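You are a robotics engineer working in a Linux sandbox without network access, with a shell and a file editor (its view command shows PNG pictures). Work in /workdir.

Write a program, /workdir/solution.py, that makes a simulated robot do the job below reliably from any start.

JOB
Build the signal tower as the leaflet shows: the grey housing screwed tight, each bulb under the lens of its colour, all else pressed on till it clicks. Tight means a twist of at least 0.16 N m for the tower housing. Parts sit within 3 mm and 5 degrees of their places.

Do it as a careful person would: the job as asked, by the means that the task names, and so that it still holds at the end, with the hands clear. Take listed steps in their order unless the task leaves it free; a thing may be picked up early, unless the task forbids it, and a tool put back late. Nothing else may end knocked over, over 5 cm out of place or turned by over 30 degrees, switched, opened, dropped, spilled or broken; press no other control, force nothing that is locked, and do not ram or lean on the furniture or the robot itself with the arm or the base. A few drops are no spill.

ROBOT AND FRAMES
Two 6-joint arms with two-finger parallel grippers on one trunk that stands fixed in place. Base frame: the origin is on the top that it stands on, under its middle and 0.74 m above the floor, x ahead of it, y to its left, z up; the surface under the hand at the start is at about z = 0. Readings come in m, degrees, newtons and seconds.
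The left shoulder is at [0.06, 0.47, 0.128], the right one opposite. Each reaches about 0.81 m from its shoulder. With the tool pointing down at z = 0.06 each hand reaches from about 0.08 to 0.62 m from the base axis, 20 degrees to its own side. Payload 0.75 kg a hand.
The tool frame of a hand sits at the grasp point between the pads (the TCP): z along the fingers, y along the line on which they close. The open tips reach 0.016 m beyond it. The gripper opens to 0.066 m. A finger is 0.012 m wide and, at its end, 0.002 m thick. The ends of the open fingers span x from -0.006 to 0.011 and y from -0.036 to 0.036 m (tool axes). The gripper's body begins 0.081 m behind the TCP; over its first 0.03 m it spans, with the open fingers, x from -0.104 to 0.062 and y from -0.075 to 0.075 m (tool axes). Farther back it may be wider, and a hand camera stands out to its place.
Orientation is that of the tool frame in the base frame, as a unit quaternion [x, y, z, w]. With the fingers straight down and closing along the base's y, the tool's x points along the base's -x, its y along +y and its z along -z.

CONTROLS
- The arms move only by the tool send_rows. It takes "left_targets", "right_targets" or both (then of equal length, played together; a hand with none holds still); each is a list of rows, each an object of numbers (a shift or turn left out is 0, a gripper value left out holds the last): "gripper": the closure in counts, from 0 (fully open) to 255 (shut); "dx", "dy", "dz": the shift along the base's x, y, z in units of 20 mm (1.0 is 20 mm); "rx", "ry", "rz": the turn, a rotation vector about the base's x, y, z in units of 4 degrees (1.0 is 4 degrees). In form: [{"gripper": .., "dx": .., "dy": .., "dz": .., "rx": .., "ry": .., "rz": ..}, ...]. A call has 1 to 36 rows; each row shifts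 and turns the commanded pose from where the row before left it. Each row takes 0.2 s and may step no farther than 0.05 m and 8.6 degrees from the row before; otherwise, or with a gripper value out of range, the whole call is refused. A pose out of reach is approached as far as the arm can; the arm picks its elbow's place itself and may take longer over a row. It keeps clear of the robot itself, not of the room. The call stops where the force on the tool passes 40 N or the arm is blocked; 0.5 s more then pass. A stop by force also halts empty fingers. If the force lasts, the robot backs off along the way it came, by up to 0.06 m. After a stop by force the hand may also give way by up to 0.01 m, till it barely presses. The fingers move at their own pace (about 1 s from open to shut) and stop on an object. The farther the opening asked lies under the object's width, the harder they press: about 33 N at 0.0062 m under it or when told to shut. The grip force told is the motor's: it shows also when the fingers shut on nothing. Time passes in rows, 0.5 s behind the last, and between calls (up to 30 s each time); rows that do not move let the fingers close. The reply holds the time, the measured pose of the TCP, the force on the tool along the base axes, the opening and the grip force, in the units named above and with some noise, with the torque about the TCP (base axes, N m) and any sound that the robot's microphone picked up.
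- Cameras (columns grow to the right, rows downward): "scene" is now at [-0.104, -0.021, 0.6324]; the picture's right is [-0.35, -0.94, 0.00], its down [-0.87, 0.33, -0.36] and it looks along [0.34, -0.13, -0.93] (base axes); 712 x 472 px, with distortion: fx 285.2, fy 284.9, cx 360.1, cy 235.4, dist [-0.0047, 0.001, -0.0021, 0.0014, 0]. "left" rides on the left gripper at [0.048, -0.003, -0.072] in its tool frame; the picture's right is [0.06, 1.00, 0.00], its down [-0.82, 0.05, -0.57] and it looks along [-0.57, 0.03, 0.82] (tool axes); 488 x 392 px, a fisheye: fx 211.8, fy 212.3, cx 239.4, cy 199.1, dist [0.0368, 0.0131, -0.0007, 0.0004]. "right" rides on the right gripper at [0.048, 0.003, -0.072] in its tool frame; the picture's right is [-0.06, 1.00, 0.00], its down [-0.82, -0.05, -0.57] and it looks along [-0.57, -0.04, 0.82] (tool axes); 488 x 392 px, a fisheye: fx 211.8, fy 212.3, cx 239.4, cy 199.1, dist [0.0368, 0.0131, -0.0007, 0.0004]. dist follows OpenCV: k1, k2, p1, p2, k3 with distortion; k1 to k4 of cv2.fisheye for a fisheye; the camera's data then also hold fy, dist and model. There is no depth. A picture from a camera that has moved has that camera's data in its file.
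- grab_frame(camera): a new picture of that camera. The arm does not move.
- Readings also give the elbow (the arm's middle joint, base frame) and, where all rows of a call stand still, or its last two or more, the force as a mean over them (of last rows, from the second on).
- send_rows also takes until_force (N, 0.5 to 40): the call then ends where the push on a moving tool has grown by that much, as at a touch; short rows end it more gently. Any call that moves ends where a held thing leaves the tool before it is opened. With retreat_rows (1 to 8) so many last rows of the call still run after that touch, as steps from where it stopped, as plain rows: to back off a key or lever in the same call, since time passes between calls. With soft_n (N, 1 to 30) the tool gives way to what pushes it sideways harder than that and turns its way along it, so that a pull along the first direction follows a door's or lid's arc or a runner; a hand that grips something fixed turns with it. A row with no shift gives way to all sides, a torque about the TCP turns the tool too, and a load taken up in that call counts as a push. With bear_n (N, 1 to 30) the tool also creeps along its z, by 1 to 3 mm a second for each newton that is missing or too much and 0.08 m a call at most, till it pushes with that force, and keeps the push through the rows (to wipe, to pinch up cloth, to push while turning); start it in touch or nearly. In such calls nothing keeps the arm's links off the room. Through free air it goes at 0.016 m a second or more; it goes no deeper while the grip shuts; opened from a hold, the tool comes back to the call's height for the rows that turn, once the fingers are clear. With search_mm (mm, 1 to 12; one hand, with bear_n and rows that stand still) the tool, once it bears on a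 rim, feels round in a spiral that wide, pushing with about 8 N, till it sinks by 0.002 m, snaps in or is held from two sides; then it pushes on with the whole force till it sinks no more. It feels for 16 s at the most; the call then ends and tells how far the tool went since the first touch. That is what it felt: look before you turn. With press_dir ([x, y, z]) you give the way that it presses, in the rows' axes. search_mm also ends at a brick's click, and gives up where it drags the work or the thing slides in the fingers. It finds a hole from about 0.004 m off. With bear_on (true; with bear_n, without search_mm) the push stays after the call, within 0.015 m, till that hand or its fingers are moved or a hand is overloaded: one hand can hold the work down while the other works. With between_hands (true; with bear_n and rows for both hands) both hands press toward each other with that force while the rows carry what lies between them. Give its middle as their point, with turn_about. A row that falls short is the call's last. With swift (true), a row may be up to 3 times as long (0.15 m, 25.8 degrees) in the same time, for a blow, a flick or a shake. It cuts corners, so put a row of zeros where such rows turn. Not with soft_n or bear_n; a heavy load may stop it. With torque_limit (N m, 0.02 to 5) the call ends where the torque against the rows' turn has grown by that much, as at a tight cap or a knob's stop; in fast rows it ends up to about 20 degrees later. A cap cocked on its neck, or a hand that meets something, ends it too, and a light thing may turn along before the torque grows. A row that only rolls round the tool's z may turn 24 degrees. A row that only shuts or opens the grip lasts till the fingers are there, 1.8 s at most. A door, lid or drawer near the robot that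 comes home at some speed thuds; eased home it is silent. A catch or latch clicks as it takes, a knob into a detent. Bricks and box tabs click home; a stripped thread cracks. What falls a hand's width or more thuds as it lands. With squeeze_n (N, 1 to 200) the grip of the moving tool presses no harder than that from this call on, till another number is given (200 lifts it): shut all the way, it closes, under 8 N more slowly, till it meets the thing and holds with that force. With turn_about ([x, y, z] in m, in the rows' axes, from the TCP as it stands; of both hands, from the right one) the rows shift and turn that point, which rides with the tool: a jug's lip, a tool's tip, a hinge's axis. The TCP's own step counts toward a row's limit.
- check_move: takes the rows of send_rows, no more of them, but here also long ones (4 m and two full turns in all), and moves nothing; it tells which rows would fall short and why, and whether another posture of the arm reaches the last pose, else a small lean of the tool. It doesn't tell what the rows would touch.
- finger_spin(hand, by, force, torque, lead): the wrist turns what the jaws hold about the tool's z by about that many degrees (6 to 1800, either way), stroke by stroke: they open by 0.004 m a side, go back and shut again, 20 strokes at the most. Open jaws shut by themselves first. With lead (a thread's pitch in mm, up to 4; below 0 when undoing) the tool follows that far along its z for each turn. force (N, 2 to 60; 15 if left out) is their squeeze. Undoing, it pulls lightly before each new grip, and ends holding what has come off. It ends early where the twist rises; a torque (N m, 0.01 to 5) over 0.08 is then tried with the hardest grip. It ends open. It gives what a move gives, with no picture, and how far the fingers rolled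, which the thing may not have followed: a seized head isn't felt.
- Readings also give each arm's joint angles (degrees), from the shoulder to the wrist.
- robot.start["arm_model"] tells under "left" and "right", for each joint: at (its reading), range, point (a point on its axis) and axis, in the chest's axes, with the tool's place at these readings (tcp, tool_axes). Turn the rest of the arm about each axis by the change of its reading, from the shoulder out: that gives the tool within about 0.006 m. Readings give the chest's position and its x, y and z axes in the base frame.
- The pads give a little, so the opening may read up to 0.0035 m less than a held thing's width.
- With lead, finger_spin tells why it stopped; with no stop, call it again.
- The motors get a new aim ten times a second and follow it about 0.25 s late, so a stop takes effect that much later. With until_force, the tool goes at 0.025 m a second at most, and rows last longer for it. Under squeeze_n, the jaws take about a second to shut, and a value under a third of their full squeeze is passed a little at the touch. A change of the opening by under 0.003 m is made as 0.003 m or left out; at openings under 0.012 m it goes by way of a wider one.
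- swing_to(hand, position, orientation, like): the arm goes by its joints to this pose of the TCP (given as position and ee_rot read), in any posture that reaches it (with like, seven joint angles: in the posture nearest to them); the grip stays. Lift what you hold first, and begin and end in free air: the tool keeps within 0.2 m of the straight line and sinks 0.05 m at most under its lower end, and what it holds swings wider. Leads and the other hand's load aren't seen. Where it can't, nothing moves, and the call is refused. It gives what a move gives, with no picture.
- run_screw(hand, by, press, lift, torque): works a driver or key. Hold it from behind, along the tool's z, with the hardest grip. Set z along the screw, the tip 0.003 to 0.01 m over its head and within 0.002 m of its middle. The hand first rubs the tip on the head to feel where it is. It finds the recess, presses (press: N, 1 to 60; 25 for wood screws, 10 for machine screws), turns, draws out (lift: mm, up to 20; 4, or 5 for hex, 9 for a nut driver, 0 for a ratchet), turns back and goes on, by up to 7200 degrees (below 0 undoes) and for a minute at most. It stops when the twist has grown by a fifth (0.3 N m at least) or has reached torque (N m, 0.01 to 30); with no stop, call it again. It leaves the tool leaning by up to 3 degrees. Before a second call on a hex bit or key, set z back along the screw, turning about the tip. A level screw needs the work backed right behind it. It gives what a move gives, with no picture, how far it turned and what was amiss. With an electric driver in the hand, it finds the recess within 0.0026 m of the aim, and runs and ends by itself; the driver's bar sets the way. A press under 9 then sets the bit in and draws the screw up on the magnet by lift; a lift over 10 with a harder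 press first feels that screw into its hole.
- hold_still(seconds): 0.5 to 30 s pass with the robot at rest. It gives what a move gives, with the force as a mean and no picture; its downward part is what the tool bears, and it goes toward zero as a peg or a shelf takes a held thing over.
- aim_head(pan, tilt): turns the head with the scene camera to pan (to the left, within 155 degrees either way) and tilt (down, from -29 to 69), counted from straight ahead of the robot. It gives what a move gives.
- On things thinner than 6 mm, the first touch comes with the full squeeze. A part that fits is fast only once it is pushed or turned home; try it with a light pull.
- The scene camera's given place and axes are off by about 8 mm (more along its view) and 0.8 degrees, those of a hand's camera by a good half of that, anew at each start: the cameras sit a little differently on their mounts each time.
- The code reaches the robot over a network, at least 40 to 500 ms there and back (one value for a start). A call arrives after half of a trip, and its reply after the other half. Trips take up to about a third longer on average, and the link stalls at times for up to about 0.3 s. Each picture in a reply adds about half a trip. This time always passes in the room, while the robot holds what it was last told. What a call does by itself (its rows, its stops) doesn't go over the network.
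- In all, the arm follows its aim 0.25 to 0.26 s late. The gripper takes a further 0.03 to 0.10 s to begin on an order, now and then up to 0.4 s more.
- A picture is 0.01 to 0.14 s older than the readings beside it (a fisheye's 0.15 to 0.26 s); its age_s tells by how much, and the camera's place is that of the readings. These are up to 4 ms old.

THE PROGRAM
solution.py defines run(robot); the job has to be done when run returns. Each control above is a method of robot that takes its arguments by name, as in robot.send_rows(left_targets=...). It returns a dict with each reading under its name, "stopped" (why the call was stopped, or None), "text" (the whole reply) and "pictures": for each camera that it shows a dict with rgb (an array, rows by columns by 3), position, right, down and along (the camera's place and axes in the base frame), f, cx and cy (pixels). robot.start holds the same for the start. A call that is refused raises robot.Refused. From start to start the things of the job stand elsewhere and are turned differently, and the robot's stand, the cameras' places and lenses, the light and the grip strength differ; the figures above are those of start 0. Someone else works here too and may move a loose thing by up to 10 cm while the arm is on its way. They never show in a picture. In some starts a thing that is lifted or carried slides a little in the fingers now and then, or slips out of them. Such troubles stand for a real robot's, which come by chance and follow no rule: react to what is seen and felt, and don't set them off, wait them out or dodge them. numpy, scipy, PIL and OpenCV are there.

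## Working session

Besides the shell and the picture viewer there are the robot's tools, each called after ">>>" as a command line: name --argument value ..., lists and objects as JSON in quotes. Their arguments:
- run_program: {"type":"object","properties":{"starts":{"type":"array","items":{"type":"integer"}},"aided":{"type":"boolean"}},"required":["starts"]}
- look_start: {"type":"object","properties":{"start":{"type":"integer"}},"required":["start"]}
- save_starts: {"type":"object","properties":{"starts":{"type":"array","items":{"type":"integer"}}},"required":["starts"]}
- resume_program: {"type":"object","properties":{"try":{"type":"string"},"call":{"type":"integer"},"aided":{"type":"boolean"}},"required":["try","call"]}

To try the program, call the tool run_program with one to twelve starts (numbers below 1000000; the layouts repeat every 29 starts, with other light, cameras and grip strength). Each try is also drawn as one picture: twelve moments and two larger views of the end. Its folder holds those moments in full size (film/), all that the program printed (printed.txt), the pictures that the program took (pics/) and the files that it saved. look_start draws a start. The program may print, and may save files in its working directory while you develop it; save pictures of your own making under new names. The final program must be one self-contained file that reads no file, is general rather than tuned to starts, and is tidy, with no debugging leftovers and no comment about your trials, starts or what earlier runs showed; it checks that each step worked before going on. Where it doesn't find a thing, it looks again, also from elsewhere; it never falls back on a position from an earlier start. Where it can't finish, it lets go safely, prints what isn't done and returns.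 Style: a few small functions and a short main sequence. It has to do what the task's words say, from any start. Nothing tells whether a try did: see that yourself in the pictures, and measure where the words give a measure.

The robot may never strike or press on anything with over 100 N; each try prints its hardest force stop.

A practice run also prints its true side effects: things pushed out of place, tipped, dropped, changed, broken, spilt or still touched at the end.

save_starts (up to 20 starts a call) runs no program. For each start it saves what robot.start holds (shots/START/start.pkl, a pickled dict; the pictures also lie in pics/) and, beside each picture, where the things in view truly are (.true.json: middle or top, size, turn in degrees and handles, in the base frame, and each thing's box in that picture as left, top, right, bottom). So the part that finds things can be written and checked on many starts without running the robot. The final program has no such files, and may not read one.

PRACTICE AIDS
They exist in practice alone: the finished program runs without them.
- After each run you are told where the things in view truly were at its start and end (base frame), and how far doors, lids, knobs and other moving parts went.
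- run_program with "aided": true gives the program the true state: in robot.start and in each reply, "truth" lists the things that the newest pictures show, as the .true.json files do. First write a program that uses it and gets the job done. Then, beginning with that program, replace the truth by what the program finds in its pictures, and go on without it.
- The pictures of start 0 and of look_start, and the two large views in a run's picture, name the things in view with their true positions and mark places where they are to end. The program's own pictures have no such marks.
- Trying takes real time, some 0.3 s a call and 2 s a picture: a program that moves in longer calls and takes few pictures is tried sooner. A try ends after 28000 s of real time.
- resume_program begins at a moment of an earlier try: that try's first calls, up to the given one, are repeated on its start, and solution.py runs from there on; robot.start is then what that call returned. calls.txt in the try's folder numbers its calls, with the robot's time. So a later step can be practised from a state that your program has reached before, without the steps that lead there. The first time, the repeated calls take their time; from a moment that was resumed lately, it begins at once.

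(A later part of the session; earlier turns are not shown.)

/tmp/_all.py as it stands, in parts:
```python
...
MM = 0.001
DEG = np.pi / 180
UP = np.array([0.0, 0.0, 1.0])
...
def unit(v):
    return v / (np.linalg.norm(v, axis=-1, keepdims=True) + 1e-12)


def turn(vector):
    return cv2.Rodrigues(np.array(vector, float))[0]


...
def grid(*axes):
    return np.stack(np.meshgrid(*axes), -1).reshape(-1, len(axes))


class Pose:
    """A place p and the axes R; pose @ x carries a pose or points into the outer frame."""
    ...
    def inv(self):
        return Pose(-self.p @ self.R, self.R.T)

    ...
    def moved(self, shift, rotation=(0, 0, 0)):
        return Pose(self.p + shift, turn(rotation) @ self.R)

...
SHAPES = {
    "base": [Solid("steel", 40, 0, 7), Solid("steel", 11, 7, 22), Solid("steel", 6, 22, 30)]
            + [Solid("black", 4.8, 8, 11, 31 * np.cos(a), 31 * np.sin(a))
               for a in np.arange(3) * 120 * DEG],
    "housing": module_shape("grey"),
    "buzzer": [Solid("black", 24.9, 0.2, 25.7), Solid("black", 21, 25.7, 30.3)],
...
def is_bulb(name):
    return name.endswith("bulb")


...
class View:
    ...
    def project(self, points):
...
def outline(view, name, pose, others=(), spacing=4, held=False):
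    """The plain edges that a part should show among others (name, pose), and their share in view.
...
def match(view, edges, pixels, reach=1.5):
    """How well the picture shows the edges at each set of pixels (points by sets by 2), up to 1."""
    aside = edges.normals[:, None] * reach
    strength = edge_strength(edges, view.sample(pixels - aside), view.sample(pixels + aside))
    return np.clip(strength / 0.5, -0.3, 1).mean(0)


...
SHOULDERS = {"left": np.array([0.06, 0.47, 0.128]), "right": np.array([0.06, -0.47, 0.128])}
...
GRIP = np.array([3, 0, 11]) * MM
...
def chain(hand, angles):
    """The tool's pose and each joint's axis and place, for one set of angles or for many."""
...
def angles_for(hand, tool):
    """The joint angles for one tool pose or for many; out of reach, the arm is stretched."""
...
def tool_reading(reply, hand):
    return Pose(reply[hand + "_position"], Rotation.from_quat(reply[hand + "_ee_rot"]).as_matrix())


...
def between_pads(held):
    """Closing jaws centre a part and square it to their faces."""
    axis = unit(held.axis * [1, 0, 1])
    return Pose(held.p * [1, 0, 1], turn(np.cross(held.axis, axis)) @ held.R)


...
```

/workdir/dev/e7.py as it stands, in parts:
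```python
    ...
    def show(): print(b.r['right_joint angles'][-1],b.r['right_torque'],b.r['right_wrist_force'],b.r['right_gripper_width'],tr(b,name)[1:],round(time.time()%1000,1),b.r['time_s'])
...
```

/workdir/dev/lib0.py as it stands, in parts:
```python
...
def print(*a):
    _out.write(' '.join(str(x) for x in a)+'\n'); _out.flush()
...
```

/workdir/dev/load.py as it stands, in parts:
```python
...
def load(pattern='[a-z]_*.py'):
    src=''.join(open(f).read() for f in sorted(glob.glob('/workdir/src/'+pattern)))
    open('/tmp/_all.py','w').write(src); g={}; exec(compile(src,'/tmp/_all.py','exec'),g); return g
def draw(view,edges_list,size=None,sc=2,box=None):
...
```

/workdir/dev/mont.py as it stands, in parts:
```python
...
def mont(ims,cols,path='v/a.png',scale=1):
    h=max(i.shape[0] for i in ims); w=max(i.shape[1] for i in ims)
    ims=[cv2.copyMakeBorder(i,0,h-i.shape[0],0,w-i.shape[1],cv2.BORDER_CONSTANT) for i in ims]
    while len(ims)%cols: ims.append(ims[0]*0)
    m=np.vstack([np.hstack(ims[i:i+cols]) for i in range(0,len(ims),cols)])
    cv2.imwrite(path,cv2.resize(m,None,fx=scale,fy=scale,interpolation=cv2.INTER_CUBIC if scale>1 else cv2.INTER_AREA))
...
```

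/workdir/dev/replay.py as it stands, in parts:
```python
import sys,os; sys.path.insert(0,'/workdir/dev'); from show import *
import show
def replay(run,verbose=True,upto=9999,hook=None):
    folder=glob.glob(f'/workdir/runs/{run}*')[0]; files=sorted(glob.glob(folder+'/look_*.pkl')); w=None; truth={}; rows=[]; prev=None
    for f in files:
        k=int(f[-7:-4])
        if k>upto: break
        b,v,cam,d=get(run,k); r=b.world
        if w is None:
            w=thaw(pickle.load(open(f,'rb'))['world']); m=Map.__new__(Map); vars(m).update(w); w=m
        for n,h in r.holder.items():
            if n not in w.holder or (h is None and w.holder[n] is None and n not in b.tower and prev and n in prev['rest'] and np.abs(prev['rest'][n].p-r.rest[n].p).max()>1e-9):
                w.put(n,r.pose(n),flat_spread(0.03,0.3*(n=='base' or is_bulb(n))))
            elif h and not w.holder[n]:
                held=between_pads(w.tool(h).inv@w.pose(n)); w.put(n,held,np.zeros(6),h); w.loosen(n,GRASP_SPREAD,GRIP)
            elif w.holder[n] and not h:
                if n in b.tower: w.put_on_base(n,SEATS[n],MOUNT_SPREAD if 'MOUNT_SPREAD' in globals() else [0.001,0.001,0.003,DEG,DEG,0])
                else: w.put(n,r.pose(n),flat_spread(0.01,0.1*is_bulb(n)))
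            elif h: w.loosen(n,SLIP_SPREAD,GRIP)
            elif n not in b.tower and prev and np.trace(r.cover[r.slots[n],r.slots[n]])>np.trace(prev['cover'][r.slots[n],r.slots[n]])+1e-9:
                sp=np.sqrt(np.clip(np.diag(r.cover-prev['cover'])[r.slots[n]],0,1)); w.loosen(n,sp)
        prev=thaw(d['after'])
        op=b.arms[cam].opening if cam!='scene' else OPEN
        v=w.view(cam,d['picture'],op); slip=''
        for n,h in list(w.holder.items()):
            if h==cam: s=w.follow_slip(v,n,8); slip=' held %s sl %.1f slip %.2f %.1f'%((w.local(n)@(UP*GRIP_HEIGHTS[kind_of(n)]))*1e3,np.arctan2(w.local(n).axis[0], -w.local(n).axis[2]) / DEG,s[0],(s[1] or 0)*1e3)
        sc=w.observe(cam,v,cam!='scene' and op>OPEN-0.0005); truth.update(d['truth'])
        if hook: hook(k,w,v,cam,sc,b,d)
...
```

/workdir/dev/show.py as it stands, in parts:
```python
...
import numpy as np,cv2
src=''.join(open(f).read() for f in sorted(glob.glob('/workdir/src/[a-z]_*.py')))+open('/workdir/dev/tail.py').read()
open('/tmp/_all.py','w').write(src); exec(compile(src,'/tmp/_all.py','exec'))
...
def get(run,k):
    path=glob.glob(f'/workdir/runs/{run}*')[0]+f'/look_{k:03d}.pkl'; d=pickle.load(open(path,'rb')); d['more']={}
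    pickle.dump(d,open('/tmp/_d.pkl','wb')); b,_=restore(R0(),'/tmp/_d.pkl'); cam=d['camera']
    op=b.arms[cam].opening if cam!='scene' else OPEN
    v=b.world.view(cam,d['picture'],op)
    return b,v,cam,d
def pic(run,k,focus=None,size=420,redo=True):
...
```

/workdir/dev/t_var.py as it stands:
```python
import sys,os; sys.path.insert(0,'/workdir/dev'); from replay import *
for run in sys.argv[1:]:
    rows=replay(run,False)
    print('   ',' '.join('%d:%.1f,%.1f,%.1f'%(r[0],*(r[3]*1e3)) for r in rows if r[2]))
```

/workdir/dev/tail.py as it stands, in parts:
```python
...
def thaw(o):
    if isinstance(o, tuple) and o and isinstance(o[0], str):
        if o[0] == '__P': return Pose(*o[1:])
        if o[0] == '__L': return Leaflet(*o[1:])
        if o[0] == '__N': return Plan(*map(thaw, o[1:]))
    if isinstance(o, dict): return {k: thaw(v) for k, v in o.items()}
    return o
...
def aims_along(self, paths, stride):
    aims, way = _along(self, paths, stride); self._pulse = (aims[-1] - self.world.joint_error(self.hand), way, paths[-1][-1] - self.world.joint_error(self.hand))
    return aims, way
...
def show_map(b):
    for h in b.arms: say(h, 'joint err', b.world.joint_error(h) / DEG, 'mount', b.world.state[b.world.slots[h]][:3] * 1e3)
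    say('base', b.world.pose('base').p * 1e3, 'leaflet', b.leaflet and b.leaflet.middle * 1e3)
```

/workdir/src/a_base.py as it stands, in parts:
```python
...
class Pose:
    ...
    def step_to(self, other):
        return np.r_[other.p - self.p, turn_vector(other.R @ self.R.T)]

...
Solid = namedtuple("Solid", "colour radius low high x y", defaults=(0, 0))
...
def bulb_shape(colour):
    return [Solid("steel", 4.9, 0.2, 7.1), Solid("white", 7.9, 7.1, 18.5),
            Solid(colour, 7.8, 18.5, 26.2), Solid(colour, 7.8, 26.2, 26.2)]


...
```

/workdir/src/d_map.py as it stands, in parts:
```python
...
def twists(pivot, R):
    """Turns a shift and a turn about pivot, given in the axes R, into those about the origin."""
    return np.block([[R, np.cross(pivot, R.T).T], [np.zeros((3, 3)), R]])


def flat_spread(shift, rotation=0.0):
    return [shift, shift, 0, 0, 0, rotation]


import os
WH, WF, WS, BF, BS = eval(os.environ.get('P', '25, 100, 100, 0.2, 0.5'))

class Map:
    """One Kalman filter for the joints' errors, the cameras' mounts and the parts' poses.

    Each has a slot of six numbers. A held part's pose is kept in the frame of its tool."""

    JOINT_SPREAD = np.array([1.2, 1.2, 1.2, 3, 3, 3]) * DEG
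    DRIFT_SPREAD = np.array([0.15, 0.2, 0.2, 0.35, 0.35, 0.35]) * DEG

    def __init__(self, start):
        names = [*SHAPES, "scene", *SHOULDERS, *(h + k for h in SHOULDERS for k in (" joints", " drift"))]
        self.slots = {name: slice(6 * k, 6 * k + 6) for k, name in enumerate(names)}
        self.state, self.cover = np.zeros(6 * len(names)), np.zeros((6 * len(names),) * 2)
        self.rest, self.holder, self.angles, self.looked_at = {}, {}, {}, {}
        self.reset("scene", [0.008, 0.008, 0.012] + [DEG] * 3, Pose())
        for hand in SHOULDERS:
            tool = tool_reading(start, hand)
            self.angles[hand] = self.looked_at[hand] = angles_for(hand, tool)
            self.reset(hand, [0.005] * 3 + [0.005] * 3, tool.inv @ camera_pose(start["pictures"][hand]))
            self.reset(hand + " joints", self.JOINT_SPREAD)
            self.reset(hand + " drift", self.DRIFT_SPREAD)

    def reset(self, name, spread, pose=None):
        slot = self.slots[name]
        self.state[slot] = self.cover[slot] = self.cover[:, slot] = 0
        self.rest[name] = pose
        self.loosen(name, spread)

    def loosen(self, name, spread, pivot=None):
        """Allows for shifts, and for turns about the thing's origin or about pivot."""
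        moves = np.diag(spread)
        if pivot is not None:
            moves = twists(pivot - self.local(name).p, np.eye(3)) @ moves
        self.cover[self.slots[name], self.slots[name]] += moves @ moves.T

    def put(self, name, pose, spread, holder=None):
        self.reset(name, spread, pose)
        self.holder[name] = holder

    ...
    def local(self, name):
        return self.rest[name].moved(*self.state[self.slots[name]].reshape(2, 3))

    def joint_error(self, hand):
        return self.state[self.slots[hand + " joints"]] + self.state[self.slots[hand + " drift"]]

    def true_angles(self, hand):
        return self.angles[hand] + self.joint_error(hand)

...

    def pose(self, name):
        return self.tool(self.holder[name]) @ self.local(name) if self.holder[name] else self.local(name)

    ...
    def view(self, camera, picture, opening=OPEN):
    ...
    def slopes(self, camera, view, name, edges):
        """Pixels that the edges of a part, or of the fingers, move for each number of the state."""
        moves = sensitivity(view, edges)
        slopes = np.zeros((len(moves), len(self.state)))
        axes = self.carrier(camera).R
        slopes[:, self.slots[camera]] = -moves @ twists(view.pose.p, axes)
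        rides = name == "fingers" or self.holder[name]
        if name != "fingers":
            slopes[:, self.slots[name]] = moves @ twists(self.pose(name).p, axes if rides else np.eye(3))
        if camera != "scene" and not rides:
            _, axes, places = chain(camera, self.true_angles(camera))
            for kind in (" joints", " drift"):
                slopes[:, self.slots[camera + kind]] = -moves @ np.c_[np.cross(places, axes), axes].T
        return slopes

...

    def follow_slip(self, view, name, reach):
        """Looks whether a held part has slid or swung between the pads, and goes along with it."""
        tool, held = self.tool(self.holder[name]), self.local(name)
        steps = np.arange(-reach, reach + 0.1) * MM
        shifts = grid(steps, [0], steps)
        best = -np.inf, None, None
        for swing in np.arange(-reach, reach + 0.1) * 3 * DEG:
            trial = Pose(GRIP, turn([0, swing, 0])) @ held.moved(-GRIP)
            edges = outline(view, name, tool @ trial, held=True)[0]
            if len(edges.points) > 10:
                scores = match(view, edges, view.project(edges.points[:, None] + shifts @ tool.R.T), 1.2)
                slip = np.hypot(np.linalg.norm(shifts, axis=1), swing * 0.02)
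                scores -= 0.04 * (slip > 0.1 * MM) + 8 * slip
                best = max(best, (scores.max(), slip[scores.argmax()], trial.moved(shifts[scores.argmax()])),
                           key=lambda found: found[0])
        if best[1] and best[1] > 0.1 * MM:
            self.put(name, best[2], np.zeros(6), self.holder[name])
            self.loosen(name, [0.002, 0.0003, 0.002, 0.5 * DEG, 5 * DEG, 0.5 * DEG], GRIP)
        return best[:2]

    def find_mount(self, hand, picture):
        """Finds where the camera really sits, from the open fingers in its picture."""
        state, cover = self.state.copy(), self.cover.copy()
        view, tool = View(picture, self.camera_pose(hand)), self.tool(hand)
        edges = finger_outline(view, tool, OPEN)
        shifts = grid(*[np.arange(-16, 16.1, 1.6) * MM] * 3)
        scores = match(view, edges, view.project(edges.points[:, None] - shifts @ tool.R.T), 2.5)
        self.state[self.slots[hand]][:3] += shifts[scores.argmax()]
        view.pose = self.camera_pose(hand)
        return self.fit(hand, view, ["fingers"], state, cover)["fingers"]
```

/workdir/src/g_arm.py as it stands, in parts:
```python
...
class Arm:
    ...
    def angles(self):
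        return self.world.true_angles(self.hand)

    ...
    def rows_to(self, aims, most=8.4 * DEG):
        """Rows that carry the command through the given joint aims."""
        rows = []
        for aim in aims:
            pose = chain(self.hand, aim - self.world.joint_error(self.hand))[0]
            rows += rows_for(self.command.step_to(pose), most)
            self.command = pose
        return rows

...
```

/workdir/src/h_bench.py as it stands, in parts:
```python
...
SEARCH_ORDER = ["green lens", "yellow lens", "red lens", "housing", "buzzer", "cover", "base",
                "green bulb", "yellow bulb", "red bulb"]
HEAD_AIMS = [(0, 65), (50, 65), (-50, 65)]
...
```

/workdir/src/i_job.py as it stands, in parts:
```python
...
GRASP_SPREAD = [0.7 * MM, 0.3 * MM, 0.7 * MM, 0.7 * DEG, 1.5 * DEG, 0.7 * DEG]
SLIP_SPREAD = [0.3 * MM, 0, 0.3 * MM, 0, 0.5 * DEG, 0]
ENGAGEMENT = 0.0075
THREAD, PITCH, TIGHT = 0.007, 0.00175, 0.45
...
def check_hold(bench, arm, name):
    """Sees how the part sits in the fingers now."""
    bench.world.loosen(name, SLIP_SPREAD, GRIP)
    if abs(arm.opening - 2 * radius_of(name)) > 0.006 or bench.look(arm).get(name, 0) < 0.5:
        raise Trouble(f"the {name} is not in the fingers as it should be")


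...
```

```bash
cd /workdir; python3 - <<'E'
s=open('src/d_map.py').read()
s=s.replace('''    JOINT_SPREAD = np.array([1.2, 1.2, 1.2, 3, 3, 3]) * DEG
    DRIFT_SPREAD = np.array([0.15, 0.2, 0.2, 0.35, 0.35, 0.35]) * DEG
''','''    JOINT_SPREAD = np.array([1.2, 1.2, 1.2, 3, 3, 3]) * DEG
    DRIFT_SPREAD = np.array([0.15, 0.2, 0.2, 0.35, 0.35, 0.35]) * DEG * DS
''').replace("WH, WF, WS, BF, BS = eval(os.environ.get('P', '25, 100, 100, 0.2, 0.5'))","WH, WF, WS, BF, BS, DS = eval(os.environ.get('P', '25, 30, 10, 0.2, 0.5, 0.2'))")
s=s.replace('''        names = [*SHAPES, "scene", *SHOULDERS, *(h + k for h in SHOULDERS for k in (" joints", " drift"))]
''','''        kinds = ("", " foot", " joints", " drift", " flange")
        names = [*SHAPES, "scene", *(hand + kind for hand in SHOULDERS for kind in kinds)]
''')
s=s.replace('''            self.reset(hand + " joints", self.JOINT_SPREAD)
''','''            self.reset(hand + " foot", [0.003] * 3 + [0.005, 0.005, 0], Pose(SHOULDERS[hand]))
            self.reset(hand + " flange", [0.0012] * 3 + [0] * 3, Pose())
            self.reset(hand + " joints", self.JOINT_SPREAD)
''')
a=s.index("    def true_angles"); b=s.index("    def pose(self")
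s=s[:a]+'''    def foot(self, hand):
        return self.local(hand + " foot") @ Pose(-SHOULDERS[hand])

    def tool(self, hand):
        wrist = chain(hand, self.angles[hand] + self.joint_error(hand))[0]
        return self.foot(hand) @ wrist @ self.local(hand + " flange")

    def reading_for(self, hand, tool):
        """The joints' readings at which the tool truly has this pose."""
        wrist = self.foot(hand).inv @ tool @ self.local(hand + " flange").inv
        return angles_for(hand, wrist) - self.joint_error(hand)

'''+s[b:]
s=s.replace('''            _, axes, places = chain(camera, self.true_angles(camera))
''','''            slopes[:, self.slots[camera + " foot"]] = -moves @ twists(SHOULDERS[camera], np.eye(3))
            slopes[:, self.slots[camera + " flange"]] = -moves @ twists(self.tool(camera).p, axes)
            _, axes, places = chain(camera, self.angles[camera] + self.joint_error(camera))
''')
open('src/d_map.py','w').write(s)

s=open('src/g_arm.py').read()
s=s.replace("return self.world.true_angles(self.hand)","return angles_for(self.hand, self.tool)")
s=s.replace("pose = chain(self.hand, aim - self.world.joint_error(self.hand))[0]","pose = chain(self.hand, self.world.reading_for(self.hand, chain(self.hand, aim)[0]))[0]")
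open('src/g_arm.py','w').write(s)

s=open('dev/replay.py').read()
s=s.replace("w=thaw(pickle.load(open(f,'rb'))['world']); m=Map.__new__(Map); vars(m).update(w); w=m","""w=fresh(folder,r)""")
s=s.replace("def replay(","""def fresh(folder,r):
    st={'pictures':{}}
    for h in SHOULDERS:
        st[h+'_position']=[0.3,SHOULDERS[h][1],0.2]; st[h+'_ee_rot']=[0,1,0,0]; cam=tool_reading(st,h)@r.rest[h]
        st['pictures'][h]=dict(position=cam.p,right=cam.R[:,0],down=cam.R[:,1],along=cam.R[:,2])
    w=Map(st)
    for h in SHOULDERS:
        w.state[w.slots[h]]=r.state[r.slots[h]]; w.cover[w.slots[h],w.slots[h]]=r.cover[r.slots[h],r.slots[h]]
    return w
def replay(""")
s=s.replace("w.put(n,r.pose(n),flat_spread(0.03","w.put(n,r.local(n),flat_spread(0.03").replace("w.put(n,r.pose(n),flat_spread(0.01","w.put(n,r.local(n),flat_spread(0.01")
open('dev/replay.py','w').write(s)
s=open('dev/show.py').read()
s=s.replace("""    v=b.world.view(cam,d['picture'],op)
""","""    v=b.world.view(cam,d['picture'],op) if 'left foot' in b.world.slots else None
""")
open('dev/show.py','w').write(s)
s=open('dev/tail.py').read()
s=s.replace("(aims[-1] - self.world.joint_error(self.hand), way, paths[-1][-1] - self.world.joint_error(self.hand))","(self.world.reading_for(self.hand, chain(self.hand, aims[-1])[0]), way, self.world.reading_for(self.hand, chain(self.hand, paths[-1][-1])[0]))")
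s=s.replace("'mount', b.world.state[b.world.slots[h]][:3] * 1e3)","'mount', b.world.state[b.world.slots[h]][:3] * 1e3, 'foot', b.world.state[b.world.slots[h + ' foot']] * 1e3, 'flange', b.world.state[b.world.slots[h + ' flange']][:3] * 1e3)")
open('dev/tail.py','w').write(s)
E
for P in "25,100,100,0,0,0.2" "25,30,10,0.2,0.5,0.2" "25,30,10,0.2,0.5,0.1" "25,15,5,0.3,1,0.1"; do echo $P; P=$P python3 dev/t_var.py 014 015; done
```

```text
25,100,100,0,0,0.2
014 scale 0.40 rot 0.31 off 0.8 -2.6
    
015 scale 0.21 rot -0.32 off 1.7 -1.8
    59:-0.1,-0.8,1.3 65:1.4,-0.3,1.8 95:0.7,-0.4,0.5 111:0.5,0.1,0.6 111:2.1,1.0,2.4 114:0.4,0.3,0.5 114:2.5,0.8,1.2 121:0.4,0.3,0.5 121:1.9,1.0,1.5 124:0.6,0.3,0.6 124:1.5,0.8,1.6 128:0.4,0.1,1.1 147:-0.2,-0.5,1.8 153:-0.2,-1.6,1.3 160:-0.4,-0.7,1.6 163:-0.9,-1.6,1.4 167:-0.3,-1.2,2.3
25,30,10,0.2,0.5,0.2
014 scale 0.27 rot 0.27 off 1.0 -2.2
    
015 scale 0.06 rot -0.26 off 1.0 -1.4
    59:-0.0,-0.9,1.0 65:1.2,-0.5,1.0 95:0.4,-0.3,0.2 111:0.3,0.1,0.3 111:1.9,0.9,2.1 114:0.3,0.3,0.3 114:2.2,0.8,1.1 121:0.3,0.3,0.4 121:1.6,0.9,1.4 124:0.3,0.3,0.4 124:1.1,0.8,1.4 128:0.1,0.0,0.8 147:-0.2,-0.3,1.5 153:0.1,-0.9,0.8 160:-0.3,-0.2,1.0 163:-0.8,-1.2,0.8 167:-0.2,-0.6,1.0
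25,30,10,0.2,0.5,0.1
014 scale 0.20 rot 0.28 off 1.3 -2.3
    
015 scale -0.04 rot -0.23 off 0.8 -1.3
    59:-0.1,-0.9,0.7 65:0.8,-0.8,0.4 95:0.3,-0.3,0.0 111:0.1,0.1,0.1 111:0.8,0.5,1.5 114:0.1,0.3,0.1 114:1.2,0.4,0.7 121:0.1,0.3,0.2 121:0.6,0.5,1.1 124:0.2,0.3,0.2 124:0.1,0.5,1.1 128:0.1,0.0,0.7 147:-0.2,-0.3,0.9 153:0.2,-0.6,0.4 160:-0.2,0.2,0.6 163:-0.7,-0.9,0.4 167:-0.1,-0.6,0.5
25,15,5,0.3,1,0.1
014 scale 0.22 rot 0.26 off 1.2 -2.0
    
015 scale -0.06 rot -0.25 off 0.6 -1.0
    59:-0.0,-0.9,0.8 65:0.8,-0.9,0.4 95:0.2,-0.2,-0.0 111:0.0,0.1,0.1 111:0.7,0.5,1.5 114:0.1,0.2,0.1 114:1.1,0.4,0.8 121:0.1,0.3,0.2 121:0.5,0.4,1.2 124:0.2,0.3,0.2 124:0.0,0.4,1.2 128:0.0,-0.0,0.7 147:-0.2,-0.2,0.8 153:0.3,-0.5,0.3 160:-0.1,0.3,0.5 163:-0.7,-0.9,0.3 167:-0.0,-0.4,-0.0
```

```bash
cd /workdir; sed -i "s/'25, 30, 10, 0.2, 0.5, 0.2'/'25, 25, 8, 0.25, 0.7, 0.12'/" src/d_map.py; python3 dev/replay.py 014 015 | grep -v "red lens"; python3 - <<'E'
import sys; sys.path.insert(0,'/workdir/dev'); from replay import *
import replay as R
ims=[]
def hook(k,w,v,cam,sc,b,d):
    n='green bulb'
    if k in (105,57):
        print(k,'prior',(w.tool(cam).inv@w.pose(n))@(UP*.019)*1e3); v.hidden=v.margin
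        e=outline(v,n,w.pose(n),spacing=3,held=True)[0]; ims.append(draw(v,[e],sc=4,box=(200,115,290,225))); H[0]=between_pads(w.tool(cam).inv@w.pose(n))
    if k in (108,60):
        v.hidden=v.margin; e=outline(v,n,w.tool(cam)@H[0],spacing=3,held=True)[0]; ims.append(draw(v,[e],sc=4,box=(200,115,290,225))); print(match(v,e,e.pixels[:,None],1.2))
H=[0]
replay('015',False,108,hook); replay('014',False,60,hook); mont(ims,4)
E
```

```text
37 l green bulb 0.87   [ 0.8  0.1 -0. ] tilt 89.7/90 scale 0.41  held [ 3.5  -0.    9.94] sl -90.2 slip 0.84 0.0
39 l green bulb 0.87   [ 2.8 -1.3 -0.9] tilt 89.4/90 scale 0.41  held [3.63 0.04 9.76] sl -89.8 slip 0.85 0.0
41 l green bulb 0.88   [ 2.7 -1.3 -0.9] tilt 92.7/94 scale 0.41  held [3.7  0.04 9.56] sl -89.5 slip 0.88 0.0
60 l green bulb 0.88   [ 2.7 -1.4 -0.5] tilt 89.1/90 scale 0.44  held [ 4.35 -0.    9.35] sl -58.1 slip 0.85 0.0
63 l green bulb 0.81   [-1.9  1.2  0.8] tilt 2.8/4 scale 0.25  held [ 4.47 -0.    9.55] sl -57.3 slip 0.77 0.0
64 l green bulb 0.80   [-1.8  0.9  0.9] tilt 2.6/4 scale 0.21  held [ 4.36 -0.03  9.55] sl -57.1 slip 0.77 0.0
014 scale 0.21 rot 0.27 off 1.2 -2.2
56 r housing 0.95   [-0.  -0.6  0.7] tilt 0.8/0 scale 0.03  held [ 0.7   0.   10.91] sl -0.1 slip 0.89 0.0
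59 r housing 0.90 N [-0.1 -0.9  0.7] tilt 0.6/0 scale 0.05  held [ 0.28 -0.02 10.73] sl -0.3 slip 0.88 0.0
65 r housing 0.92 N [ 0.9 -0.8  0.5] tilt 0.8/2 scale 0.02  held [ 0.26 -0.02 11.57] sl 2.7 slip 0.83 1.4
95 r housing 0.97 N [ 0.3 -0.3 -0. ] tilt 0.1/0 scale 0.04 
108 l green bulb 0.82   [-0.3  1.2  2.5] tilt 86.6/90 scale 0.00  held [ 5.16 -0.    8.  ] sl -51.9 slip 0.74 3.7
111 l housing 0.88 N [0.1 0.1 0.2] tilt 0.2/0 scale 0.00 
111 l green bulb 0.95 N [1.8 0.8 1.8] tilt 1.5/5 scale 0.00  held [ 4.85 -0.07  8.99] sl -54.0 slip 0.92 0.0
114 l housing 0.72 N [0.1 0.3 0.2] tilt 0.2/0 scale 0.00 
114 l green bulb 0.87 N [2.  0.7 1. ] tilt 0.8/3 scale 0.00  held [ 4.77 -0.12  9.03] sl -54.7 slip 0.86 0.0
121 l housing 0.69 N [0.2 0.3 0.2] tilt 0.2/0 scale 0.00 
121 l green bulb 0.94 N [1.3 0.7 1.3] tilt 1.2/2 scale 0.00  held [ 4.77 -0.13  9.1 ] sl -55.3 slip 0.92 0.0
124 l housing 0.59 N [0.2 0.3 0.3] tilt 0.2/0 scale 0.01 
124 l green bulb 0.86 N [0.8 0.7 1.3] tilt 2.5/1 scale 0.01  held [ 3.59 -0.13 10.13] sl -55.2 slip 0.78 1.4
128 l green bulb 0.60 N [0.1 0.  0.7] tilt 0.2/0 scale 0.01 
144 r green lens 0.99   [ 0.7 -0.1  0.7] tilt 0.7/0 scale -0.04  held [ 3.24  0.   11.27] sl -0.0 slip 0.95 0.0
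147 r green lens 0.98 N [-0.2 -0.2  1. ] tilt 0.5/1 scale -0.06  held [ 3.5  -0.02 14.17] sl 0.1 slip 0.90 3.0
153 r green lens 0.95 N [ 0.3 -0.6  0.5] tilt 0.7/1 scale -0.04  held [ 3.76 -0.07 14.51] sl 0.1 slip 0.93 0.0
160 r green lens 0.95 N [-0.1  0.1  0.6] tilt 0.3/0 scale -0.03  held [ 3.84 -0.06 14.53] sl -0.1 slip 0.94 0.0
163 r green lens 0.94 N [-0.7 -1.   0.4] tilt 0.6/1 scale -0.03  held [ 4.07 -0.05 14.43] sl -3.4 slip 0.85 1.0
167 r green lens 0.89 N [-0.1 -0.5  0.4] tilt 0.2/0 scale -0.03 
015 scale -0.03 rot -0.24 off 0.8 -1.3
105 prior [ 5.15  1.87 10.78]
[0.68]
015 scale 0.00 rot -0.18 off 0.9 -1.5
57 prior [4.35 0.34 9.35]
[0.86]
014 scale 0.44 rot 0.28 off 0.4 -2.4
```

View /workdir/v/a.png

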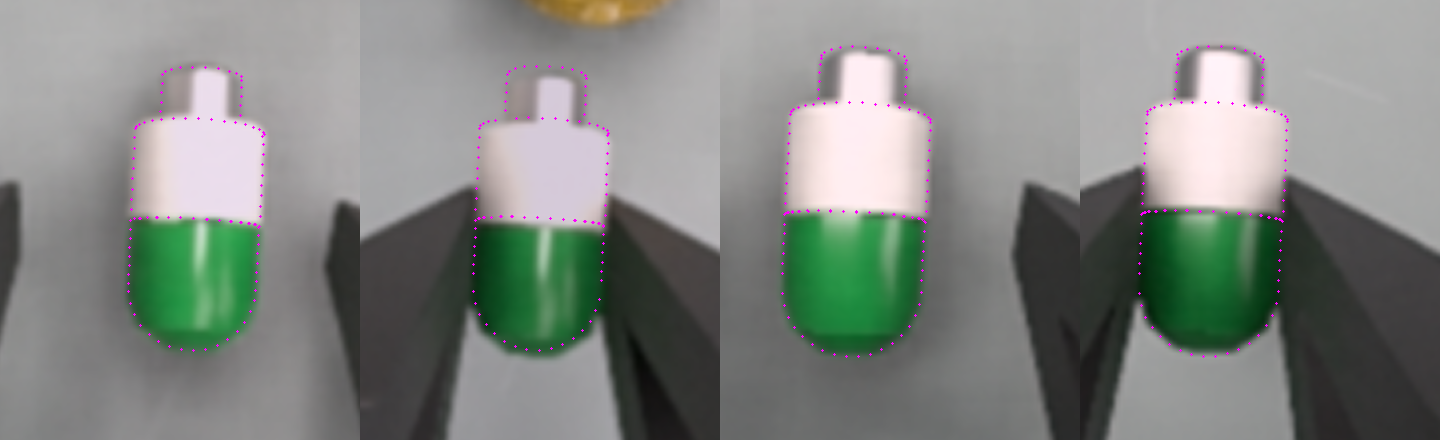

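```bash
cd /workdir; python3 - <<'E'
s=open('src/d_map.py').read()
a=s.index("    def follow_slip"); b=s.index("    def find_mount")
s=s[:a]+'''    def follow_slip(self, view, name, reach):
        """Looks whether a held part has slid or swung between the pads, and goes along with it."""
        tool, held = self.tool(self.holder[name]), self.local(name)
        sight = unit((GRIP - tool.inv @ view.pose.p) * [1, 0, 1])
        slides = grid(np.arange(-reach, reach + 0.1, 0.5), np.arange(-reach, reach + 0.1)) * MM
        shifts = slides @ [np.cross(sight, [0, 1, 0]), sight]
        best = -np.inf, 0, held
        for swing in np.arange(-reach, reach + 0.1) * 3 * DEG:
            trial = Pose(GRIP, turn([0, swing, 0])) @ held.moved(-GRIP)
            edges = outline(view, name, tool @ trial, held=True)[0]
            if len(edges.points) > 10:
                slips = np.hypot(np.hypot(*slides.T), 0.02 * swing)
                scores = match(view, edges, view.project(edges.points[:, None] + shifts @ tool.R.T), 1.2)
                scores -= 8 * slips + 15 * np.hypot(slides[:, 1], 0.02 * swing)
                k = scores.argmax()
                best = max(best, (scores[k], slips[k], trial.moved(shifts[k])), key=lambda found: found[0])
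        _, slip, pose = best
        self.rest[name], self.state[self.slots[name]] = pose, 0
        self.loosen(name, np.array([1, 0, 1, 0, 25, 0]) * (0.3 * MM + 0.6 * slip), GRIP)
        return best[:2]

'''+s[b:]
open('src/d_map.py','w').write(s)
s=open('src/i_job.py').read()
s=s.replace("    bench.world.loosen(name, SLIP_SPREAD, GRIP)\n","").replace("SLIP_SPREAD = [0.3 * MM, 0, 0.3 * MM, 0, 0.5 * DEG, 0]\n","")
open('src/i_job.py','w').write(s)
s=open('dev/replay.py').read()
s=s.replace("            elif h: w.loosen(n,SLIP_SPREAD,GRIP)\n","            elif h: pass\n")
s=s.replace("def fresh(","""_k=float(os.environ.get('K',1))
for _n in SHAPES:
    if is_bulb(_n): SHAPES[_n]=[so._replace(radius=so.radius*_k,low=17+(so.low-17)*_k,high=17+(so.high-17)*_k) for so in SHAPES[_n]]
def fresh(""")
open('dev/replay.py','w').write(s)
E
for K in 1 1.015 1.03; do K=$K python3 dev/replay.py 014 015 | grep " green bulb"; echo; done
```

```text
37 l green bulb 0.87   [ 0.8  0.1 -0. ] tilt 89.7/90 scale 0.41  held [ 3.5  -0.    9.94] sl -90.2 slip 0.84 0.0
39 l green bulb 0.87   [ 2.8 -1.3 -0.9] tilt 89.4/90 scale 0.41  held [3.64 0.04 9.72] sl -89.8 slip 0.85 0.0
41 l green bulb 0.88   [ 2.7 -1.3 -0.8] tilt 92.7/94 scale 0.41  held [3.72 0.04 9.51] sl -89.5 slip 0.88 0.0
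60 l green bulb 0.90   [ 2.8 -1.3 -1.4] tilt 86.7/90 scale 0.44  held [ 3.97 -0.   10.3 ] sl -55.1 slip 0.85 1.4
63 l green bulb 0.81   [-1.3  0.9  0.9] tilt 0.8/4 scale 0.25  held [ 3.99  0.01 10.18] sl -54.8 slip 0.80 0.0
64 l green bulb 0.80   [-1.3  0.6  1. ] tilt 0.9/4 scale 0.21  held [ 3.96 -0.02 10.04] sl -55.0 slip 0.80 0.0
108 l green bulb 0.81   [-0.3  0.8  1.4] tilt 89.9/90 scale 0.00  held [ 4.27 -0.   10.28] sl -57.9 slip 0.77 1.0
111 l green bulb 0.94 N [0.9 0.5 1.4] tilt 4.1/5 scale -0.00  held [ 4.53 -0.01 10.22] sl -57.3 slip 0.93 0.0
114 l green bulb 0.85 N [1.2 0.5 0.7] tilt 2.9/3 scale -0.00  held [ 4.44 -0.05 10.1 ] sl -57.2 slip 0.83 0.0
121 l green bulb 0.93 N [0.7 0.5 1. ] tilt 1.4/2 scale 0.00  held [ 4.5  -0.07 10.01] sl -57.4 slip 0.90 0.0
124 l green bulb 0.86 N [1.4 0.9 1.1] tilt 1.8/1 scale 0.01  held [ 3.96 -0.08  9.75] sl -57.3 slip 0.81 0.5
128 l green bulb 0.59 N [0.1 0.  0.7] tilt 0.2/0 scale 0.01 

37 l green bulb 0.86   [ 1.2  0.2 -0.2] tilt 89.6/90 scale 0.49  held [ 3.31 -0.   10.41] sl -90.2 slip 0.85 0.0
39 l green bulb 0.86   [ 2.9 -1.5 -1.1] tilt 89.3/90 scale 0.49  held [ 3.34  0.03 10.32] sl -89.7 slip 0.85 0.0
41 l green bulb 0.88   [ 2.8 -1.4 -1.1] tilt 92.6/94 scale 0.49  held [ 3.35  0.03 10.23] sl -89.4 slip 0.87 0.0
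60 l green bulb 0.88   [ 2.8 -1.8 -0.6] tilt 89.1/90 scale 0.52  held [ 3.88 -0.   10.27] sl -58.2 slip 0.85 0.0
63 l green bulb 0.81   [-1.   0.7  1. ] tilt 2.8/4 scale 0.30  held [ 3.54  0.   10.31] sl -57.3 slip 0.79 0.5
64 l green bulb 0.80   [-0.8  0.3  1. ] tilt 2.6/4 scale 0.25  held [ 3.74 -0.02 10.57] sl -57.0 slip 0.78 0.0
108 l green bulb 0.82   [-0.4  1.1  0.8] tilt 87.6/90 scale 0.01  held [ 4.21 -0.   10.56] sl -54.9 slip 0.76 1.4
111 l green bulb 0.95 N [0.1 0.3 1.6] tilt 2.1/5 scale 0.00  held [ 4.05  0.01 10.72] sl -55.1 slip 0.93 0.0
114 l green bulb 0.87 N [0.4 0.2 0.8] tilt 1.1/3 scale 0.00  held [ 3.96 -0.02 10.67] sl -55.3 slip 0.86 0.0
121 l green bulb 0.94 N [-0.2  0.2  1.2] tilt 1.1/2 scale 0.00  held [ 3.97 -0.03 10.67] sl -55.6 slip 0.92 0.0
124 l green bulb 0.86 N [-0.4  0.3  1.3] tilt 2.4/1 scale 0.01  held [ 2.89 -0.03 11.29] sl -55.5 slip 0.80 1.1
128 l green bulb 0.70 N [-0.1 -0.   0.7] tilt 0.2/0 scale 0.01 

37 l green bulb 0.85   [ 1.5  0.2 -0.4] tilt 89.5/90 scale 0.61  held [ 2.69 -0.   10.68] sl -90.3 slip 0.84 0.5
39 l green bulb 0.86   [ 3.  -1.9 -1.4] tilt 89.1/90 scale 0.61  held [ 2.54  0.04 10.74] sl -89.6 slip 0.85 0.5
41 l green bulb 0.88   [ 2.9 -1.7 -1.5] tilt 92.5/94 scale 0.61  held [ 2.9   0.04 11.02] sl -89.3 slip 0.87 0.0
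60 l green bulb 0.86   [ 2.5 -1.9 -0.8] tilt 89.2/90 scale 0.64  held [ 3.6  -0.   10.88] sl -58.2 slip 0.85 0.0
63 l green bulb 0.80   [-0.5  0.4  1.2] tilt 3.0/4 scale 0.40  held [ 3.22  0.01 11.02] sl -57.5 slip 0.79 0.5
64 l green bulb 0.80   [-0.1 -0.   1.2] tilt 2.8/4 scale 0.34  held [ 3.33 -0.01 11.41] sl -57.2 slip 0.77 0.0
108 l green bulb 0.82   [-0.4  1.2  0.3] tilt 87.6/90 scale 0.02  held [ 3.72  0.   10.46] sl -54.9 slip 0.75 1.8
111 l green bulb 0.95 N [-0.7  0.   1.7] tilt 2.1/5 scale 0.01  held [ 3.74  0.03 11.27] sl -55.1 slip 0.91 0.0
114 l green bulb 0.87 N [-0.5 -0.1  0.9] tilt 1.2/3 scale 0.01  held [ 3.54  0.01 11.41] sl -55.2 slip 0.86 0.0
121 l green bulb 0.94 N [-1.2 -0.1  1.3] tilt 1.0/2 scale 0.01  held [ 3.53  0.01 11.51] sl -55.6 slip 0.91 0.0
124 l green bulb 0.87 N [-1.4  0.   1.4] tilt 2.5/1 scale 0.02  held [ 2.43  0.01 12.19] sl -55.5 slip 0.80 1.1
128 l green bulb 0.71 N [-0.3 -0.1  0.8] tilt 0.2/0 scale 0.02 
```

```bash
cd /workdir; python3 - <<'E'
s=open('src/a_base.py').read()
a=s.index('    return [Solid("steel", 4.9'); b=s.index('\n\n\nSHAPES')
s=s[:a]+'''    return [Solid("steel", 5, 0.1, 7.2), Solid("white", 8, 7.2, 18.8),
            Solid(colour, 7.9, 18.8, 26.5), Solid(colour, 7.9, 26.5, 26.5)]'''+s[b:]
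open('src/a_base.py','w').write(s)
s=open('src/d_map.py').read()
s=s.replace("                scores -= 8 * slips + 15 * np.hypot(slides[:, 1], 0.02 * swing)\n","                scores -= 8 * slips + 0.5 * np.sqrt(np.hypot(slides[:, 1], 0.03 * swing))\n")
open('src/d_map.py','w').write(s)
E
python3 dev/replay.py 014 015 | grep "held" | cut -c1-140
cat > dev/t_lag.py <<'E'
import sys; sys.path.insert(0,'/workdir/dev'); from show import *
np.set_printoptions(precision=2)
for run in sys.argv[1:]:
    M=pickle.load(open(glob.glob(f'runs/{run}*/moves.pkl')[0],'rb'))
    for m in M:
        if m['who']=='follow' and m['n']>44:
            aim,way,goal=m['pulse']; d=chain(m['hand'],goal)[0].step_to(chain(m['hand'],m['q'])[0])
            print(m['n'],m['hand'][0],m['rows'],'go',np.round((goal-m['q0'])/DEG,1),'lag',np.round((aim-m['q'])/DEG*100).astype(int),'miss',np.round((m['q']-goal)/DEG*100).astype(int),'%.1f'%(np.linalg.norm(d[:3])*1e3))
E
python3 dev/t_lag.py 015 | tail -42
```

```text
37 l green bulb 0.85   [ 1.   0.1 -0.2] tilt 89.5/90 scale 0.49  held [ 3.62 -0.   10.32] sl -90.2 slip 0.84 0.0
39 l green bulb 0.87   [ 2.8 -1.5 -1.1] tilt 88.9/90 scale 0.49  held [ 3.16  0.04 10.03] sl -89.6 slip 0.85 0.5
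41 l green bulb 0.88   [ 2.7 -1.4 -1.2] tilt 92.2/94 scale 0.49  held [ 3.55  0.04 10.16] sl -89.1 slip 0.87 0.0
60 l green bulb 0.87   [ 2.7 -1.8 -0.5] tilt 89.0/90 scale 0.52  held [ 4.2 -0.  10.2] sl -58.2 slip 0.85 0.0
63 l green bulb 0.81   [-1.1  0.8  0.9] tilt 2.5/4 scale 0.30  held [ 3.85  0.   10.23] sl -57.2 slip 0.79 0.5
64 l green bulb 0.80   [-0.9  0.4  0.9] tilt 2.2/4 scale 0.25  held [ 3.98 -0.02 10.53] sl -56.7 slip 0.78 0.0
56 r housing 0.95   [-0.  -0.6  0.7] tilt 0.8/0 scale 0.03  held [ 0.25  0.   10.69] sl -0.1 slip 0.93 0.5
59 r housing 0.90 N [-0.1 -0.9  0.8] tilt 0.6/0 scale 0.05  held [ 0.22 -0.02 10.72] sl -0.2 slip 0.88 0.0
65 r housing 0.92 N [ 1.  -0.6  0.7] tilt 0.3/2 scale 0.03  held [ 0.66 -0.03 10.95] sl -0.3 slip 0.87 0.5
108 l green bulb 0.82   [-0.4  1.1  1. ] tilt 85.5/90 scale 0.01  held [ 4.48 -0.    9.68] sl -51.9 slip 0.76 2.8
111 l green bulb 0.95 N [0.3 0.4 1.6] tilt 0.4/5 scale 0.00  held [ 4.27 -0.   10.45] sl -53.0 slip 0.92 0.0
114 l green bulb 0.88 N [0.6 0.3 0.8] tilt 0.4/3 scale 0.00  held [ 4.22 -0.04 10.44] sl -53.6 slip 0.86 0.0
121 l green bulb 0.94 N [0.  0.3 1.2] tilt 2.3/2 scale 0.00  held [ 4.23 -0.05 10.46] sl -54.0 slip 0.92 0.0
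124 l green bulb 0.86 N [-0.1  0.4  1.3] tilt 3.5/1 scale 0.01  held [ 3.14 -0.05 11.09] sl -54.0 slip 0.77 1.1
144 r green lens 0.99   [ 0.7 -0.1  0.7] tilt 0.7/0 scale -0.03  held [ 3.23  0.   11.25] sl -0.0 slip 0.95 0.0
147 r green lens 0.98 N [-0.2 -0.3  1.2] tilt 0.5/1 scale -0.05  held [ 3.93 -0.02 13.61] sl 0.1 slip 0.91 2.5
153 r green lens 0.96 N [ 0.2 -0.7  0.5] tilt 0.7/1 scale -0.04  held [ 3.84 -0.04 14.35] sl 0.1 slip 0.93 0.0
160 r green lens 0.95 N [-0.2  0.1  0.7] tilt 0.4/0 scale -0.03  held [ 3.88 -0.04 14.44] sl -0.1 slip 0.94 0.0
163 r green lens 0.94 N [-0.7 -1.1  0.5] tilt 0.5/1 scale -0.02  held [ 4.54 -0.03 13.48] sl -3.4 slip 0.88 1.4
84 r 4 go [-0.3 -0.1 -0.1  0.3  1.1  1.7] lag [ -29 -218 -143   40  117  272] miss [  16    6   10  -24  -11 -232] 1.2
94 r 7 go [ 0.  -3.2 -6.6  0.   9.8 -0.1] lag [ -18 -220 -219   23  139  210] miss [  12    2   82   -2  -29 -181] 5.2
96 r 26 go [-76.4 -50.7  34.6  -0.1  16.2  90.6] lag [ 20 -91 -83   0  95 371] miss [ -47   -2   57   18   25 -221] 4.2
97 l 18 go [-29.4  15.6  24.6 -40.  -52.9 -98.4] lag [  -8    5  -37   26   66 -120] miss [-46 -11  25 -23 -60  32] 1.9
99 l 8 go [  0.6   9.9   4.7 -13.4  -9.8  17. ] lag [   5  -24    2   86   26 -131] miss [-13  24 -29 -68  17 114] 2.7
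100 l 3 go [ 0.1 -0.2  0.3  0.7 -0.2 -1.1] lag [  13 -193   -5  126   29 -158] miss [ -9  27   2 -75   0  95] 1.5
102 l 4 go [-0.9  1.4  1.1 -3.6 -2.8  2.3] lag [  -4   -3   -6  114   39 -126] miss [-18 -18   1 -80 -11 113] 2.5
103 l 3 go [ 0.2  0.2 -0.   0.8  0.1 -1.1] lag [  13   13  -84  137   50 -188] miss [  0 -17   7 -83  -8 127] 1.7
104 l 3 go [-0.   0.2 -0.1  0.8  0.1 -1.3] lag [   4    1  -95  102   50 -146] miss [ -1  10  -4 -12   0  30] 0.4
107 l 8 go [  0.  -12.2  -5.5  19.1  11.5 -23.4] lag [  -7 -178 -109  108   60 -194] miss [ 11 -11  14 -14  -9  67] 0.5
109 l 36 go [-29.5  43.6 -64.1 -10.2  52.6 208.4] lag [ -5 -52 -50 -82  24   9] miss [  0  31 -56 103  33  18] 3.4
110 l 6 go [-0.   1.6  3.2 -0.9 -3.2  3.3] lag [   3  -39   12 -108   -3    5] miss [  1   0 -12  70  39  17] 2.3
112 l 4 go [ 0.9  1.4 -1.4 -1.   1.6  0.5] lag [  34  -24  -73 -121   32   20] miss [-22 -15   1  19   2  -4] 1.7
113 l 4 go [ 0.2  1.5  1.2 -0.1 -1.6  2. ] lag [  37  -23   17 -126    4   27] miss [-3 -3 -6 14 -5 -7] 0.2
115 l 4 go [ 0.   1.  -0.7 -0.7  0.2  0.3] lag [  27  -32  -61 -118   33    9] miss [ -2   9 -12  -1   0  17] 0.5
116 l 3 go [ 0.  -0.1  0.1  0.   0.  -0.2] lag [  36 -274    9  -10   31  -85] miss [  1 -38   8  60 -10 -50] 1.8
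117 l 3 go [-0.   0.4 -0.1 -0.6  0.1  0.5] lag [  -2   -9  -68 -100   20   18] miss [  1 -21   5 -15  13  -3] 2.0
118 l 3 go [-0.   0.2 -0.1  0.2 -0.1  0. ] lag [ -2  -9 -56 -53   8  -4] miss [ -1  -3 -11  50  -7  21] 1.2
127 l 7 go [ 0.  -4.4 -4.2 -0.3  5.1 -7. ] lag [  -3 -295 -124  -31   26  -80] miss [ 20  24  66 -58  -5  -8] 3.2
129 l 26 go [  55.8  -59.6   37.1   54.7    0.2 -114.5] lag [  27 -102  -43   18   63    4] miss [  9 -47  42 -40 -45 -86] 1.3
130 r 13 go [ 55.4  19.2   9.3  -0.1 -29.3  -2.9] lag [ -1 -41 -53  22  38 157] miss [  21   85   14   -5  -42 -187] 5.4
132 r 7 go [  0.    5.7   6.2   0.5 -12.1   1.8] lag [-13 -37 -52  32  38 256] miss [  15   21    9    5  -21 -158] 1.8
133 r 4 go [-0.1 -0.2 -0.1 -0.1  0.2  1.6] lag [ -15 -165 -144    2   88  321] miss [  14   17    0   -2    8 -171] 1.3
134 r 4 go [-0.1 -0.2 -0.   0.  -0.1  1.7] lag [ -11 -178  -93   11   41  331] miss [  -4   14   -3   12  -17 -181] 0.9
135 r 4 go [ 0.  -0.1  0.  -0.1  0.2  1.8] lag [   5 -197  -45    4   72  295] miss [  -2   20   -9   -2   13 -145] 0.7
137 r 4 go [ 0.1  1.3  0.9  0.1 -2.6  1.3] lag [  3 -35 -47  13  31 341] miss [   0   -7    1   20    3 -191] 0.6
138 r 4 go [-0.   0.1 -0.  -0.2 -0.   1.9] lag [ -10  -38 -107   16   40  289] miss [   6    3   -7  -13    0 -139] 0.5
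139 r 4 go [-0.1 -0.   0.1  0.1 -0.   1.4] lag [ -18 -180  -46   16   29  322] miss [   6   -4   -1   -1   21 -172] 0.7
140 r 4 go [-0.1  0.   0.   0.  -0.2  1.7] lag [-23 -49 -74  16   8 307] miss [   6    4  -11   -1   24 -157] 0.4
143 r 8 go [ 0.  -7.9 -7.4 -0.  15.2  0.1] lag [  12 -193 -146    9   70  270] miss [ -23   -1    3    7   -2 -193] 1.0
145 r 13 go [ 21.3  49.6 -88.1  -0.5  38.8  10.3] lag [   1   47 -340   -4  149  314] miss [   1 -107  195   19  -79 -164] 2.5
146 r 6 go [-0.  -1.5  8.5 -0.2 -7.2  1.6] lag [ -15 -258 -123   12   51  298] miss [   3  -39  126   -9  -40 -148] 3.7
148 r 7 go [ -0.  -14.5  23.4  -0.7  -9.4   1.8] lag [   3 -248 -116  -15   52  320] miss [ -17   15   67   25  -25 -170] 5.1
149 r 6 go [ 0.2  0.9  5.3 -0.3 -6.7  1.7] lag [  7 -54 -66   2  29 304] miss [  -6   68   -3  -11    5 -154] 5.7
150 r 4 go [ 0.1 -0.7  0.   0.1 -0.1  1.5] lag [   6 -252  -96   26   39  282] miss [   0    1   21  -13   -9 -132] 1.4
151 r 4 go [ 0.  -0.  -0.2  0.1  0.1  1.3] lag [  -7 -172 -133   16   60  286] miss [   0    3   13    9   24 -136] 1.7
152 r 4 go [ 0.  -0.  -0.1 -0.1 -0.2  1.4] lag [  -1 -222 -153    5   33  273] miss [  -6   -6   26   -5    2 -123] 1.6
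154 r 4 go [-0.1  0.3  0.1  0.3 -1.   1.2] lag [-27 -53 -56  28  24 301] miss [   5    3    2  -10    9 -151] 0.6
155 r 4 go [-0.1 -0.  -0.   0.1 -0.1  1.5] lag [ -24 -219 -126   10   41  331] miss [  -3    1    7   17  -15 -181] 0.6
156 r 4 go [ 0.  -0.  -0.1 -0.2  0.2  1.8] lag [   1 -173 -146   -5   70  293] miss [   1   -3   11    8   -8 -143] 0.5
157 r 4 go [-0.   0.  -0.1 -0.1  0.1  1.4] lag [ -14  -88 -138    7   37  273] miss [   1    0   -1  -12   32 -123] 1.1
166 r 7 go [ 0.  -1.8 -8.7 -0.  10.5  0.2] lag [ 121 -210 -345   78  -14  125] miss [-130  -36  207  -69   56   25] 18.6
```

```bash
cd /workdir; cat > dev/t_k.py <<'E'
import sys; sys.path.insert(0,'/workdir/dev'); from show import *
import matplotlib; matplotlib.use('Agg'); import matplotlib.pyplot as plt
fig,ax=plt.subplots(2,6,figsize=(18,6))
for run in sys.argv[1:]:
    M=pickle.load(open(glob.glob(f'runs/{run}*/moves.pkl')[0],'rb'))
    for m in M:
        tool,axes,pl=chain(m['hand'],m['q']); m['tau']=np.cross(axes,tool.p-pl)@m['F']+axes@m['T']
    for hi,h in enumerate(SHOULDERS):
        L=[m for m in M if m['hand']==h]; D=[]
        for a,b in zip(L,L[1:]):
            if abs(a['q']-b['q'])[:5].max()<5*DEG and not a['stopped'] and not b['stopped']: D.append([(b['cmd']-b['q'])-(a['cmd']-a['q']),b['tau']-a['tau']])
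        D=np.array(D)
        for j in range(6): ax[hi,j].plot(D[:,0,j]/DEG,D[:,1,j],'.'); ax[hi,j].grid(True)
        print(h,np.round(-(D[:,0]*D[:,1]).sum(0)/(D[:,0]**2).sum(0)))
plt.tight_layout(); plt.savefig('v/a.png',dpi=80)
E
python3 dev/t_k.py 015 2>&1 | tail -3
```

```text
    import matplotlib; matplotlib.use('Agg'); import matplotlib.pyplot as plt
    ^^^^^^^^^^^^^^^^^
ModuleNotFoundError: No module named 'matplotlib'
```

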